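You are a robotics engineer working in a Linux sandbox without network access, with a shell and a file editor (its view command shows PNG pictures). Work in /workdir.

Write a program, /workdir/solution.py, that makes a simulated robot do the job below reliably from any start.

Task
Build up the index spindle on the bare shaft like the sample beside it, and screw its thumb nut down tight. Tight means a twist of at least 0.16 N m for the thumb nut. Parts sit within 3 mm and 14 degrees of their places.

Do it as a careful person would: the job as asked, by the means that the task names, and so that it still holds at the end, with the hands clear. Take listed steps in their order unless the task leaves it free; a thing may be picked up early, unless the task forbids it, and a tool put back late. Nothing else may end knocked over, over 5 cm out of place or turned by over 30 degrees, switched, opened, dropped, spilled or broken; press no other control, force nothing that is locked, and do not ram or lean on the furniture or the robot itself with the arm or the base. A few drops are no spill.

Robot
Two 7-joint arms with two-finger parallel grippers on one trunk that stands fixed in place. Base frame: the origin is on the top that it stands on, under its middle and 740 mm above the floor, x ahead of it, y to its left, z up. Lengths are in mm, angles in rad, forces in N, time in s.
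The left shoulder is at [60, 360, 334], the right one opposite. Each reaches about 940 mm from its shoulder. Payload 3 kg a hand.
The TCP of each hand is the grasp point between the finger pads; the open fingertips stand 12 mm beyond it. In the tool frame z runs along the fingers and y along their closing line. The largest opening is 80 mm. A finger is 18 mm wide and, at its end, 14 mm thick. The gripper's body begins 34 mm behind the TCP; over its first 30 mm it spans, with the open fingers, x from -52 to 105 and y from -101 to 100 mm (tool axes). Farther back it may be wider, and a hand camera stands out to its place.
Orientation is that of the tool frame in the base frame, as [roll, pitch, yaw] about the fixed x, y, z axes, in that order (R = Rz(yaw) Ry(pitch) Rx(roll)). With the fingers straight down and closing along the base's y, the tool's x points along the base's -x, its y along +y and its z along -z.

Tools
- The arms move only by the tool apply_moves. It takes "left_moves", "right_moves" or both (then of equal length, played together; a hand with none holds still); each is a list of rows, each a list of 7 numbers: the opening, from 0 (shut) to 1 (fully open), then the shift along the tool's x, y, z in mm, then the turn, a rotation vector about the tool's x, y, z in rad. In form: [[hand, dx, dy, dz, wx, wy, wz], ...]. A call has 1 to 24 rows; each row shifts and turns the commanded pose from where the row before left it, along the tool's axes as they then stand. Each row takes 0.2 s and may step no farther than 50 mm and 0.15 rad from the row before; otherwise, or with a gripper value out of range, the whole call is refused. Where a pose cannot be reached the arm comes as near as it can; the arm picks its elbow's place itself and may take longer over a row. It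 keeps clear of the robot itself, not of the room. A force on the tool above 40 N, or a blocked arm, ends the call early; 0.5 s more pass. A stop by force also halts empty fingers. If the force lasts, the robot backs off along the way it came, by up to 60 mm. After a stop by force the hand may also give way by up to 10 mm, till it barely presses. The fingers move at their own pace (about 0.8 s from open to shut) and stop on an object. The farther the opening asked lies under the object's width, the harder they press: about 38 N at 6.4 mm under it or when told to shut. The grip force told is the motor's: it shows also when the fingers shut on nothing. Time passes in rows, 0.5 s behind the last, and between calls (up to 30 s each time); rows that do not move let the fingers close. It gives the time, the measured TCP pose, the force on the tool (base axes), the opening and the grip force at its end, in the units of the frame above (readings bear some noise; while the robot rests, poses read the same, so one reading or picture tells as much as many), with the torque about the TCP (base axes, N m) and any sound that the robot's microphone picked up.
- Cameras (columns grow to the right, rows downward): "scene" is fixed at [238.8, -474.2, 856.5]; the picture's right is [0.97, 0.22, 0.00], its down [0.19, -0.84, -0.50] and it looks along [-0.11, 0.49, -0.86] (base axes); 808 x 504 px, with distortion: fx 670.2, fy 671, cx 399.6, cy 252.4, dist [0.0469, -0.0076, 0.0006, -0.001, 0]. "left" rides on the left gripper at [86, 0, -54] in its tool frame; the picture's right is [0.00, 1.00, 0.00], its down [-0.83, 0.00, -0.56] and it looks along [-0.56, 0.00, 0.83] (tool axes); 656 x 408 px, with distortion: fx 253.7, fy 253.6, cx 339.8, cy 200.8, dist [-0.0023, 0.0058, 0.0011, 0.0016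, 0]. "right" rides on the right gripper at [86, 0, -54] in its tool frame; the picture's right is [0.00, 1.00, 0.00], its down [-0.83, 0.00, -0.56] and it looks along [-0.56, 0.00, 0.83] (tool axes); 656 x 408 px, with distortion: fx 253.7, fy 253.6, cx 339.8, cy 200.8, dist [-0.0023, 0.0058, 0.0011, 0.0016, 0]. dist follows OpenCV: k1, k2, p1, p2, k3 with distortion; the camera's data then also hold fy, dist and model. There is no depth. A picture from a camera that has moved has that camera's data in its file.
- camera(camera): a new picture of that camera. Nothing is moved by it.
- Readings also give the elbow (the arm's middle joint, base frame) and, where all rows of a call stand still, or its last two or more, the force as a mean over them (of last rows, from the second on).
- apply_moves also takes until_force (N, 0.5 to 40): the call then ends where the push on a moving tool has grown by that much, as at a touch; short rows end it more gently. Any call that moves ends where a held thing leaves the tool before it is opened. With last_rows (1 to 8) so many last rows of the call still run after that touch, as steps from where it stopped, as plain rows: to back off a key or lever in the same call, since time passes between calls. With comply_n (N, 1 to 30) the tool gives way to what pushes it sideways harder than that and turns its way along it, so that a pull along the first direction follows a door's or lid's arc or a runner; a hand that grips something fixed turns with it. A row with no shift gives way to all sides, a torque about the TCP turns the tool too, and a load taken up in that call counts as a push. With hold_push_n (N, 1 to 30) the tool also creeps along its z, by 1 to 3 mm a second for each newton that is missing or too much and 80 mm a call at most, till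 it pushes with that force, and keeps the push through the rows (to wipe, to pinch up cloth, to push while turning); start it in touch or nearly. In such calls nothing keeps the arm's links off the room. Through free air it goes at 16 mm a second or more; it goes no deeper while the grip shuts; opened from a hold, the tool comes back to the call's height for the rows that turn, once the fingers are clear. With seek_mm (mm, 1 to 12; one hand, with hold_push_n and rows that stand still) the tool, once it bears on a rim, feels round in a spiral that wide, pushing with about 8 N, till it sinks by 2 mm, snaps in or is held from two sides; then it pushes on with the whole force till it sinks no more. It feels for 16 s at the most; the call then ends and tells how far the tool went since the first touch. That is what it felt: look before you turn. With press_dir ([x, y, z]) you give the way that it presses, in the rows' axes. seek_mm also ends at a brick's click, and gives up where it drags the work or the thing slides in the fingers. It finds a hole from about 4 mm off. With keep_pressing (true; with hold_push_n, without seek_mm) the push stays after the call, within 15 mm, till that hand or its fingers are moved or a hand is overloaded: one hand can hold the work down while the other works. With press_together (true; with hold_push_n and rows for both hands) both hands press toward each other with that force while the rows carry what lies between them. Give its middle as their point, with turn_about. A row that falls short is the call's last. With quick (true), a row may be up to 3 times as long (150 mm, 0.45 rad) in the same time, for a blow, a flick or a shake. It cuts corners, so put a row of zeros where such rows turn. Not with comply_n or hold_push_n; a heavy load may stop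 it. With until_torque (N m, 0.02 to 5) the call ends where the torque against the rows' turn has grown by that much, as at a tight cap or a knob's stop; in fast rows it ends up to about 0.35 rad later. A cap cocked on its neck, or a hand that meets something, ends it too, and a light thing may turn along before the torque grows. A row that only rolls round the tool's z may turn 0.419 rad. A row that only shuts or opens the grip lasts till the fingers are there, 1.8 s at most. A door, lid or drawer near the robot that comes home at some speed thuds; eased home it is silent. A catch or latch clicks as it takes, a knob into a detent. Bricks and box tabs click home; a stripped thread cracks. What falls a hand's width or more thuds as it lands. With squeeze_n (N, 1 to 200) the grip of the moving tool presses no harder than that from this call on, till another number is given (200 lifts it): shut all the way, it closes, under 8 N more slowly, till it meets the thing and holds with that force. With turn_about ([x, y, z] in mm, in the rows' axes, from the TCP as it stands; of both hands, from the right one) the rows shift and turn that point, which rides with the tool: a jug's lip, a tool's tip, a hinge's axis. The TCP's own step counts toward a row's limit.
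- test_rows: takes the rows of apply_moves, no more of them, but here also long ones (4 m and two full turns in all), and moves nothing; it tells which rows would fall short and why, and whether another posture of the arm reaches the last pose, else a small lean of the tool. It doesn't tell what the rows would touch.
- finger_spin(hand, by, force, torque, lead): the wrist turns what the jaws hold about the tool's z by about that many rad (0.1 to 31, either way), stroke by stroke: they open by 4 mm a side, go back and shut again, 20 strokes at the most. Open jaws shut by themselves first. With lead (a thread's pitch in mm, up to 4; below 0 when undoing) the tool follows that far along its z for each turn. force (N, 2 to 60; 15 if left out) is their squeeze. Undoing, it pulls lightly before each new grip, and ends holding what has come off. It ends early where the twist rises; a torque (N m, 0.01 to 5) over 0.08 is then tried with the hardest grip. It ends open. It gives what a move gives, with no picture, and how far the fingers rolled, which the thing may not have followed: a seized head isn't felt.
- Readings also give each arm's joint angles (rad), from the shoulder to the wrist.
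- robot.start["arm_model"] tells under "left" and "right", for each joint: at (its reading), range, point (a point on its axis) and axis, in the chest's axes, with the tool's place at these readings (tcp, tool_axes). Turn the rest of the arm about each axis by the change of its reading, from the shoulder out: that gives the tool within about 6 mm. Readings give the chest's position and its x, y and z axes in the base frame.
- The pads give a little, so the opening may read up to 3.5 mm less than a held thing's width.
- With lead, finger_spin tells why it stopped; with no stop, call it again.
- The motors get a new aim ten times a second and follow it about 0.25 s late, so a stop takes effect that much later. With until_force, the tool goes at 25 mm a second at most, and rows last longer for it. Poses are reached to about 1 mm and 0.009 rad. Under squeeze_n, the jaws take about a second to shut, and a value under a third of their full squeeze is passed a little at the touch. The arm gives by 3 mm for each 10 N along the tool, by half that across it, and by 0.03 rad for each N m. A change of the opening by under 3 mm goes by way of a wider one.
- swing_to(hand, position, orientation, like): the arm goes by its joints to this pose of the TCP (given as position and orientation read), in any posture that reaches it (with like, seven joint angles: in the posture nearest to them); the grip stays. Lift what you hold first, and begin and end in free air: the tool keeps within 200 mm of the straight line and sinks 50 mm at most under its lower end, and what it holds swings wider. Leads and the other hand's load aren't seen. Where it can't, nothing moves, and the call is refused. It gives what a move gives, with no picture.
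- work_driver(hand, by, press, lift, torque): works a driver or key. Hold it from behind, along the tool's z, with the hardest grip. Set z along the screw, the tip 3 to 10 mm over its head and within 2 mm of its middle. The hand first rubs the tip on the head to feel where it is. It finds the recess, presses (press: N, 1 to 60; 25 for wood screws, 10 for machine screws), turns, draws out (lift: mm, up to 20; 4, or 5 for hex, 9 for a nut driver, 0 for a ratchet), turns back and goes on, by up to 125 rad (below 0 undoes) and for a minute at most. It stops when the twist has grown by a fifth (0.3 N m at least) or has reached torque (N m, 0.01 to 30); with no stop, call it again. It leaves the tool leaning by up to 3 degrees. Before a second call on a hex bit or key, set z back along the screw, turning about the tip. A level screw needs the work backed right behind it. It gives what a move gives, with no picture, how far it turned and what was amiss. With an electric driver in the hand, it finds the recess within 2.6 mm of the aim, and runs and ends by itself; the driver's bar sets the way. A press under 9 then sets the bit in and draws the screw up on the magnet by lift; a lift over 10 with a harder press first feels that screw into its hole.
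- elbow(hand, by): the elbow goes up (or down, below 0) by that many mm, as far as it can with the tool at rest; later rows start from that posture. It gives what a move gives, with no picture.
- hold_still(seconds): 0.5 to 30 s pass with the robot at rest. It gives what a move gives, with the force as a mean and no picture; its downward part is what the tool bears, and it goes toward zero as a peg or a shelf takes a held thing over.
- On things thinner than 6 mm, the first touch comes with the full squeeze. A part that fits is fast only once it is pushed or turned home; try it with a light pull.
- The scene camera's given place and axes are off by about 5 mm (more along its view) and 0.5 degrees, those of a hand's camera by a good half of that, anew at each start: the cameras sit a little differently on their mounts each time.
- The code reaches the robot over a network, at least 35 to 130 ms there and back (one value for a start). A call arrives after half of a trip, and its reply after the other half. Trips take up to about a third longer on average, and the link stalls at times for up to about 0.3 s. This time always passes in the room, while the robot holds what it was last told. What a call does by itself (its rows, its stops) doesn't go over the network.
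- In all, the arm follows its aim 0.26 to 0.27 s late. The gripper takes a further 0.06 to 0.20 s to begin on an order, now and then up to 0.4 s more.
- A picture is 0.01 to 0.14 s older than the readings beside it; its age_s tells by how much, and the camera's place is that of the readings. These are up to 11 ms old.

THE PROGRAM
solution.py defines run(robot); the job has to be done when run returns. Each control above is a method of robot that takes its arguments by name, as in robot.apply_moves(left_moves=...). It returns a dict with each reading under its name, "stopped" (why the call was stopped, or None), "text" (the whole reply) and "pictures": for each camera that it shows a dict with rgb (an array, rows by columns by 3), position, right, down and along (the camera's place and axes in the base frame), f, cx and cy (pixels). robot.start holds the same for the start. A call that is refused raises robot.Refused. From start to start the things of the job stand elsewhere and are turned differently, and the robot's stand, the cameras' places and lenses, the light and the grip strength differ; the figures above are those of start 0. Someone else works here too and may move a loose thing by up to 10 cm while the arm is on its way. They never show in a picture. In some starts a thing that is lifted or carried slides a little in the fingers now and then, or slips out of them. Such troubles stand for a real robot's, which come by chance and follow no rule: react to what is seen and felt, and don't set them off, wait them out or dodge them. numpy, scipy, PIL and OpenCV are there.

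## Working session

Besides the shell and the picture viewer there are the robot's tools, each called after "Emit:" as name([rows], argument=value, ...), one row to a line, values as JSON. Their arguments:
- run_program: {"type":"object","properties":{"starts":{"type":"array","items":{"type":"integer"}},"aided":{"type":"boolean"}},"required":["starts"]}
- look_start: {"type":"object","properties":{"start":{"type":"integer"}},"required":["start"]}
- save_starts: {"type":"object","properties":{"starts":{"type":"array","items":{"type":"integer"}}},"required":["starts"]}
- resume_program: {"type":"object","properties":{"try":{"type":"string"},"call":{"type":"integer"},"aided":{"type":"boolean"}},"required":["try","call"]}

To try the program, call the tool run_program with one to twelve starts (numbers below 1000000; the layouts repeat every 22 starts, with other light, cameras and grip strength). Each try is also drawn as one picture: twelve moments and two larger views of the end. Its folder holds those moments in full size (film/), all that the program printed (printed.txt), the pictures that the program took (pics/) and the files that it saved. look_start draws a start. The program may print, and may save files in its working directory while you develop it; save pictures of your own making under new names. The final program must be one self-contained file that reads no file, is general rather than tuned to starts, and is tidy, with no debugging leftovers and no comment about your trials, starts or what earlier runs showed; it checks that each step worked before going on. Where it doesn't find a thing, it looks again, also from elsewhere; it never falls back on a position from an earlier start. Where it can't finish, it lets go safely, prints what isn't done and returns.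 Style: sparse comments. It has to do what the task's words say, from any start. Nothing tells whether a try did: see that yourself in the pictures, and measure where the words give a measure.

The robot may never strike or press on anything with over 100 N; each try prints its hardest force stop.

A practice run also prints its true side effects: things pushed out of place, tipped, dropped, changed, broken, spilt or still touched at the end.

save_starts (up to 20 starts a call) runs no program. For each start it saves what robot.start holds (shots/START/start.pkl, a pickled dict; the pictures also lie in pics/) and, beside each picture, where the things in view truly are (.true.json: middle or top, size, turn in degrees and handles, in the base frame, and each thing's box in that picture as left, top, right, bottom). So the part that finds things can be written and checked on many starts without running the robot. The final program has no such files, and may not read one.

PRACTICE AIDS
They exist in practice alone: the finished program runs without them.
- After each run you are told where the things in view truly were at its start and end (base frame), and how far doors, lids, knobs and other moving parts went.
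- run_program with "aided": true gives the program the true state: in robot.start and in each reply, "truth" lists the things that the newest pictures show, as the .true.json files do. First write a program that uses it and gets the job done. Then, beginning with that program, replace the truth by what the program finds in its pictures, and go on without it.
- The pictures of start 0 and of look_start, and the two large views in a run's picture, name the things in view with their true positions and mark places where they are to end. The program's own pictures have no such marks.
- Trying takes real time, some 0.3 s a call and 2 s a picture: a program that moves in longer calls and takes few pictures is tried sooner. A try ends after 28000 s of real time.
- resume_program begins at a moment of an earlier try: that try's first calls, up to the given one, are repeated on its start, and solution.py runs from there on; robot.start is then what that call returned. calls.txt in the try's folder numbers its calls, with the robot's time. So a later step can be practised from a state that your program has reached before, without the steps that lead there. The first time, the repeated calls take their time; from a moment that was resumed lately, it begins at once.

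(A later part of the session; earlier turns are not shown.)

View /tmp/slips.png

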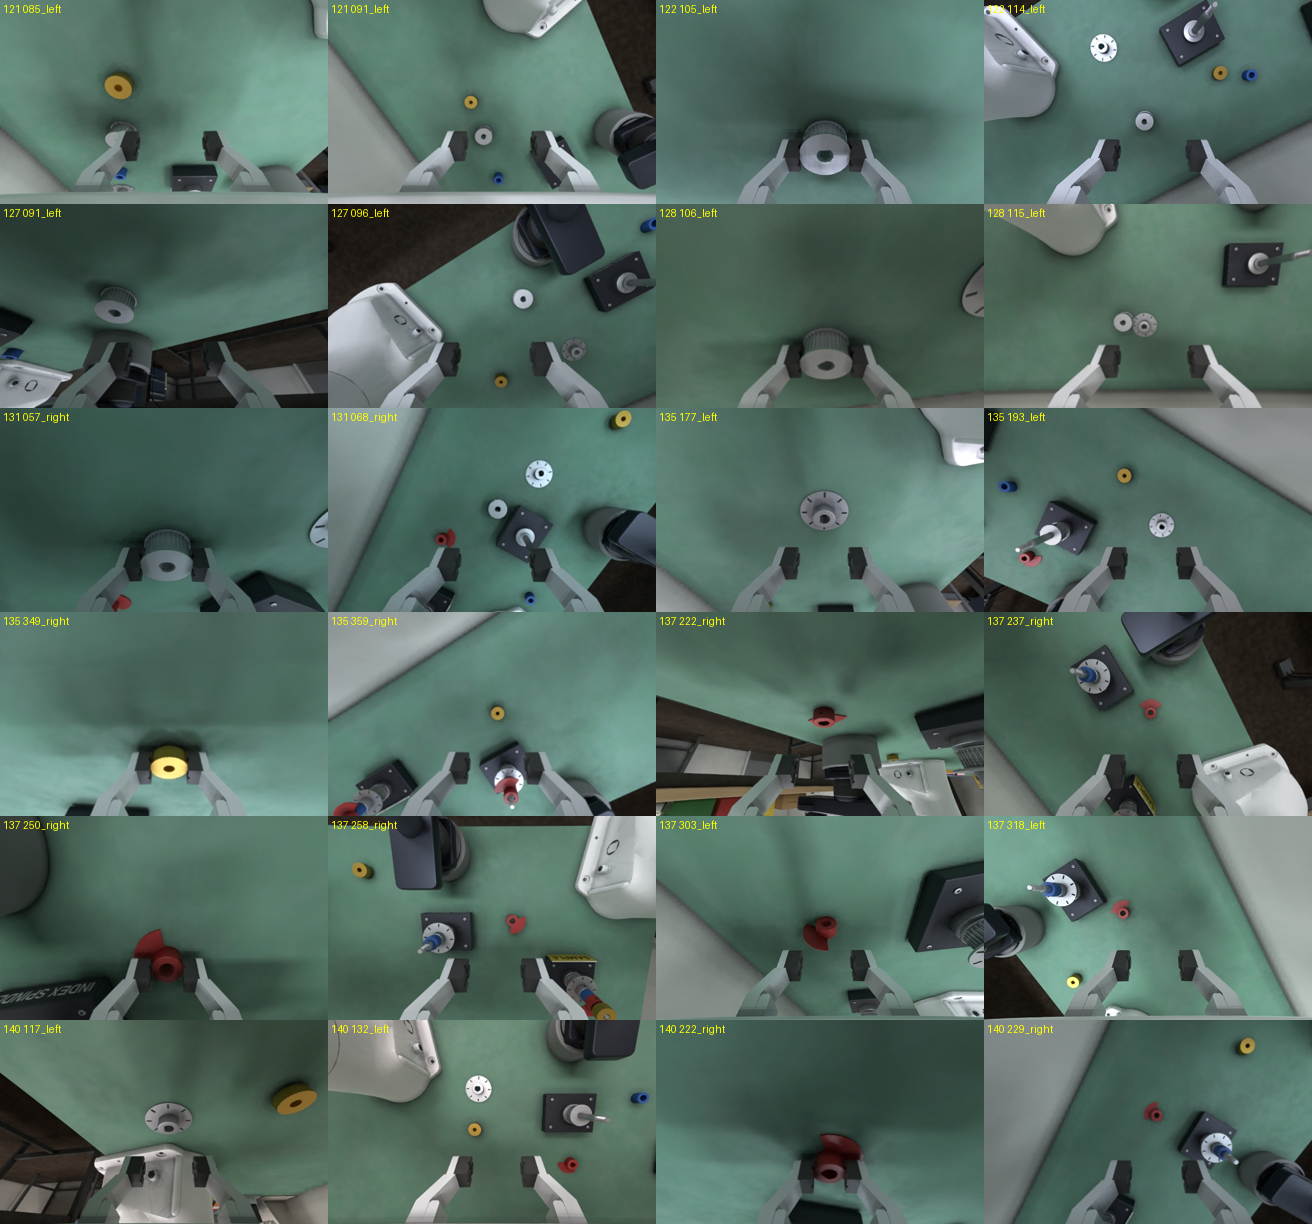

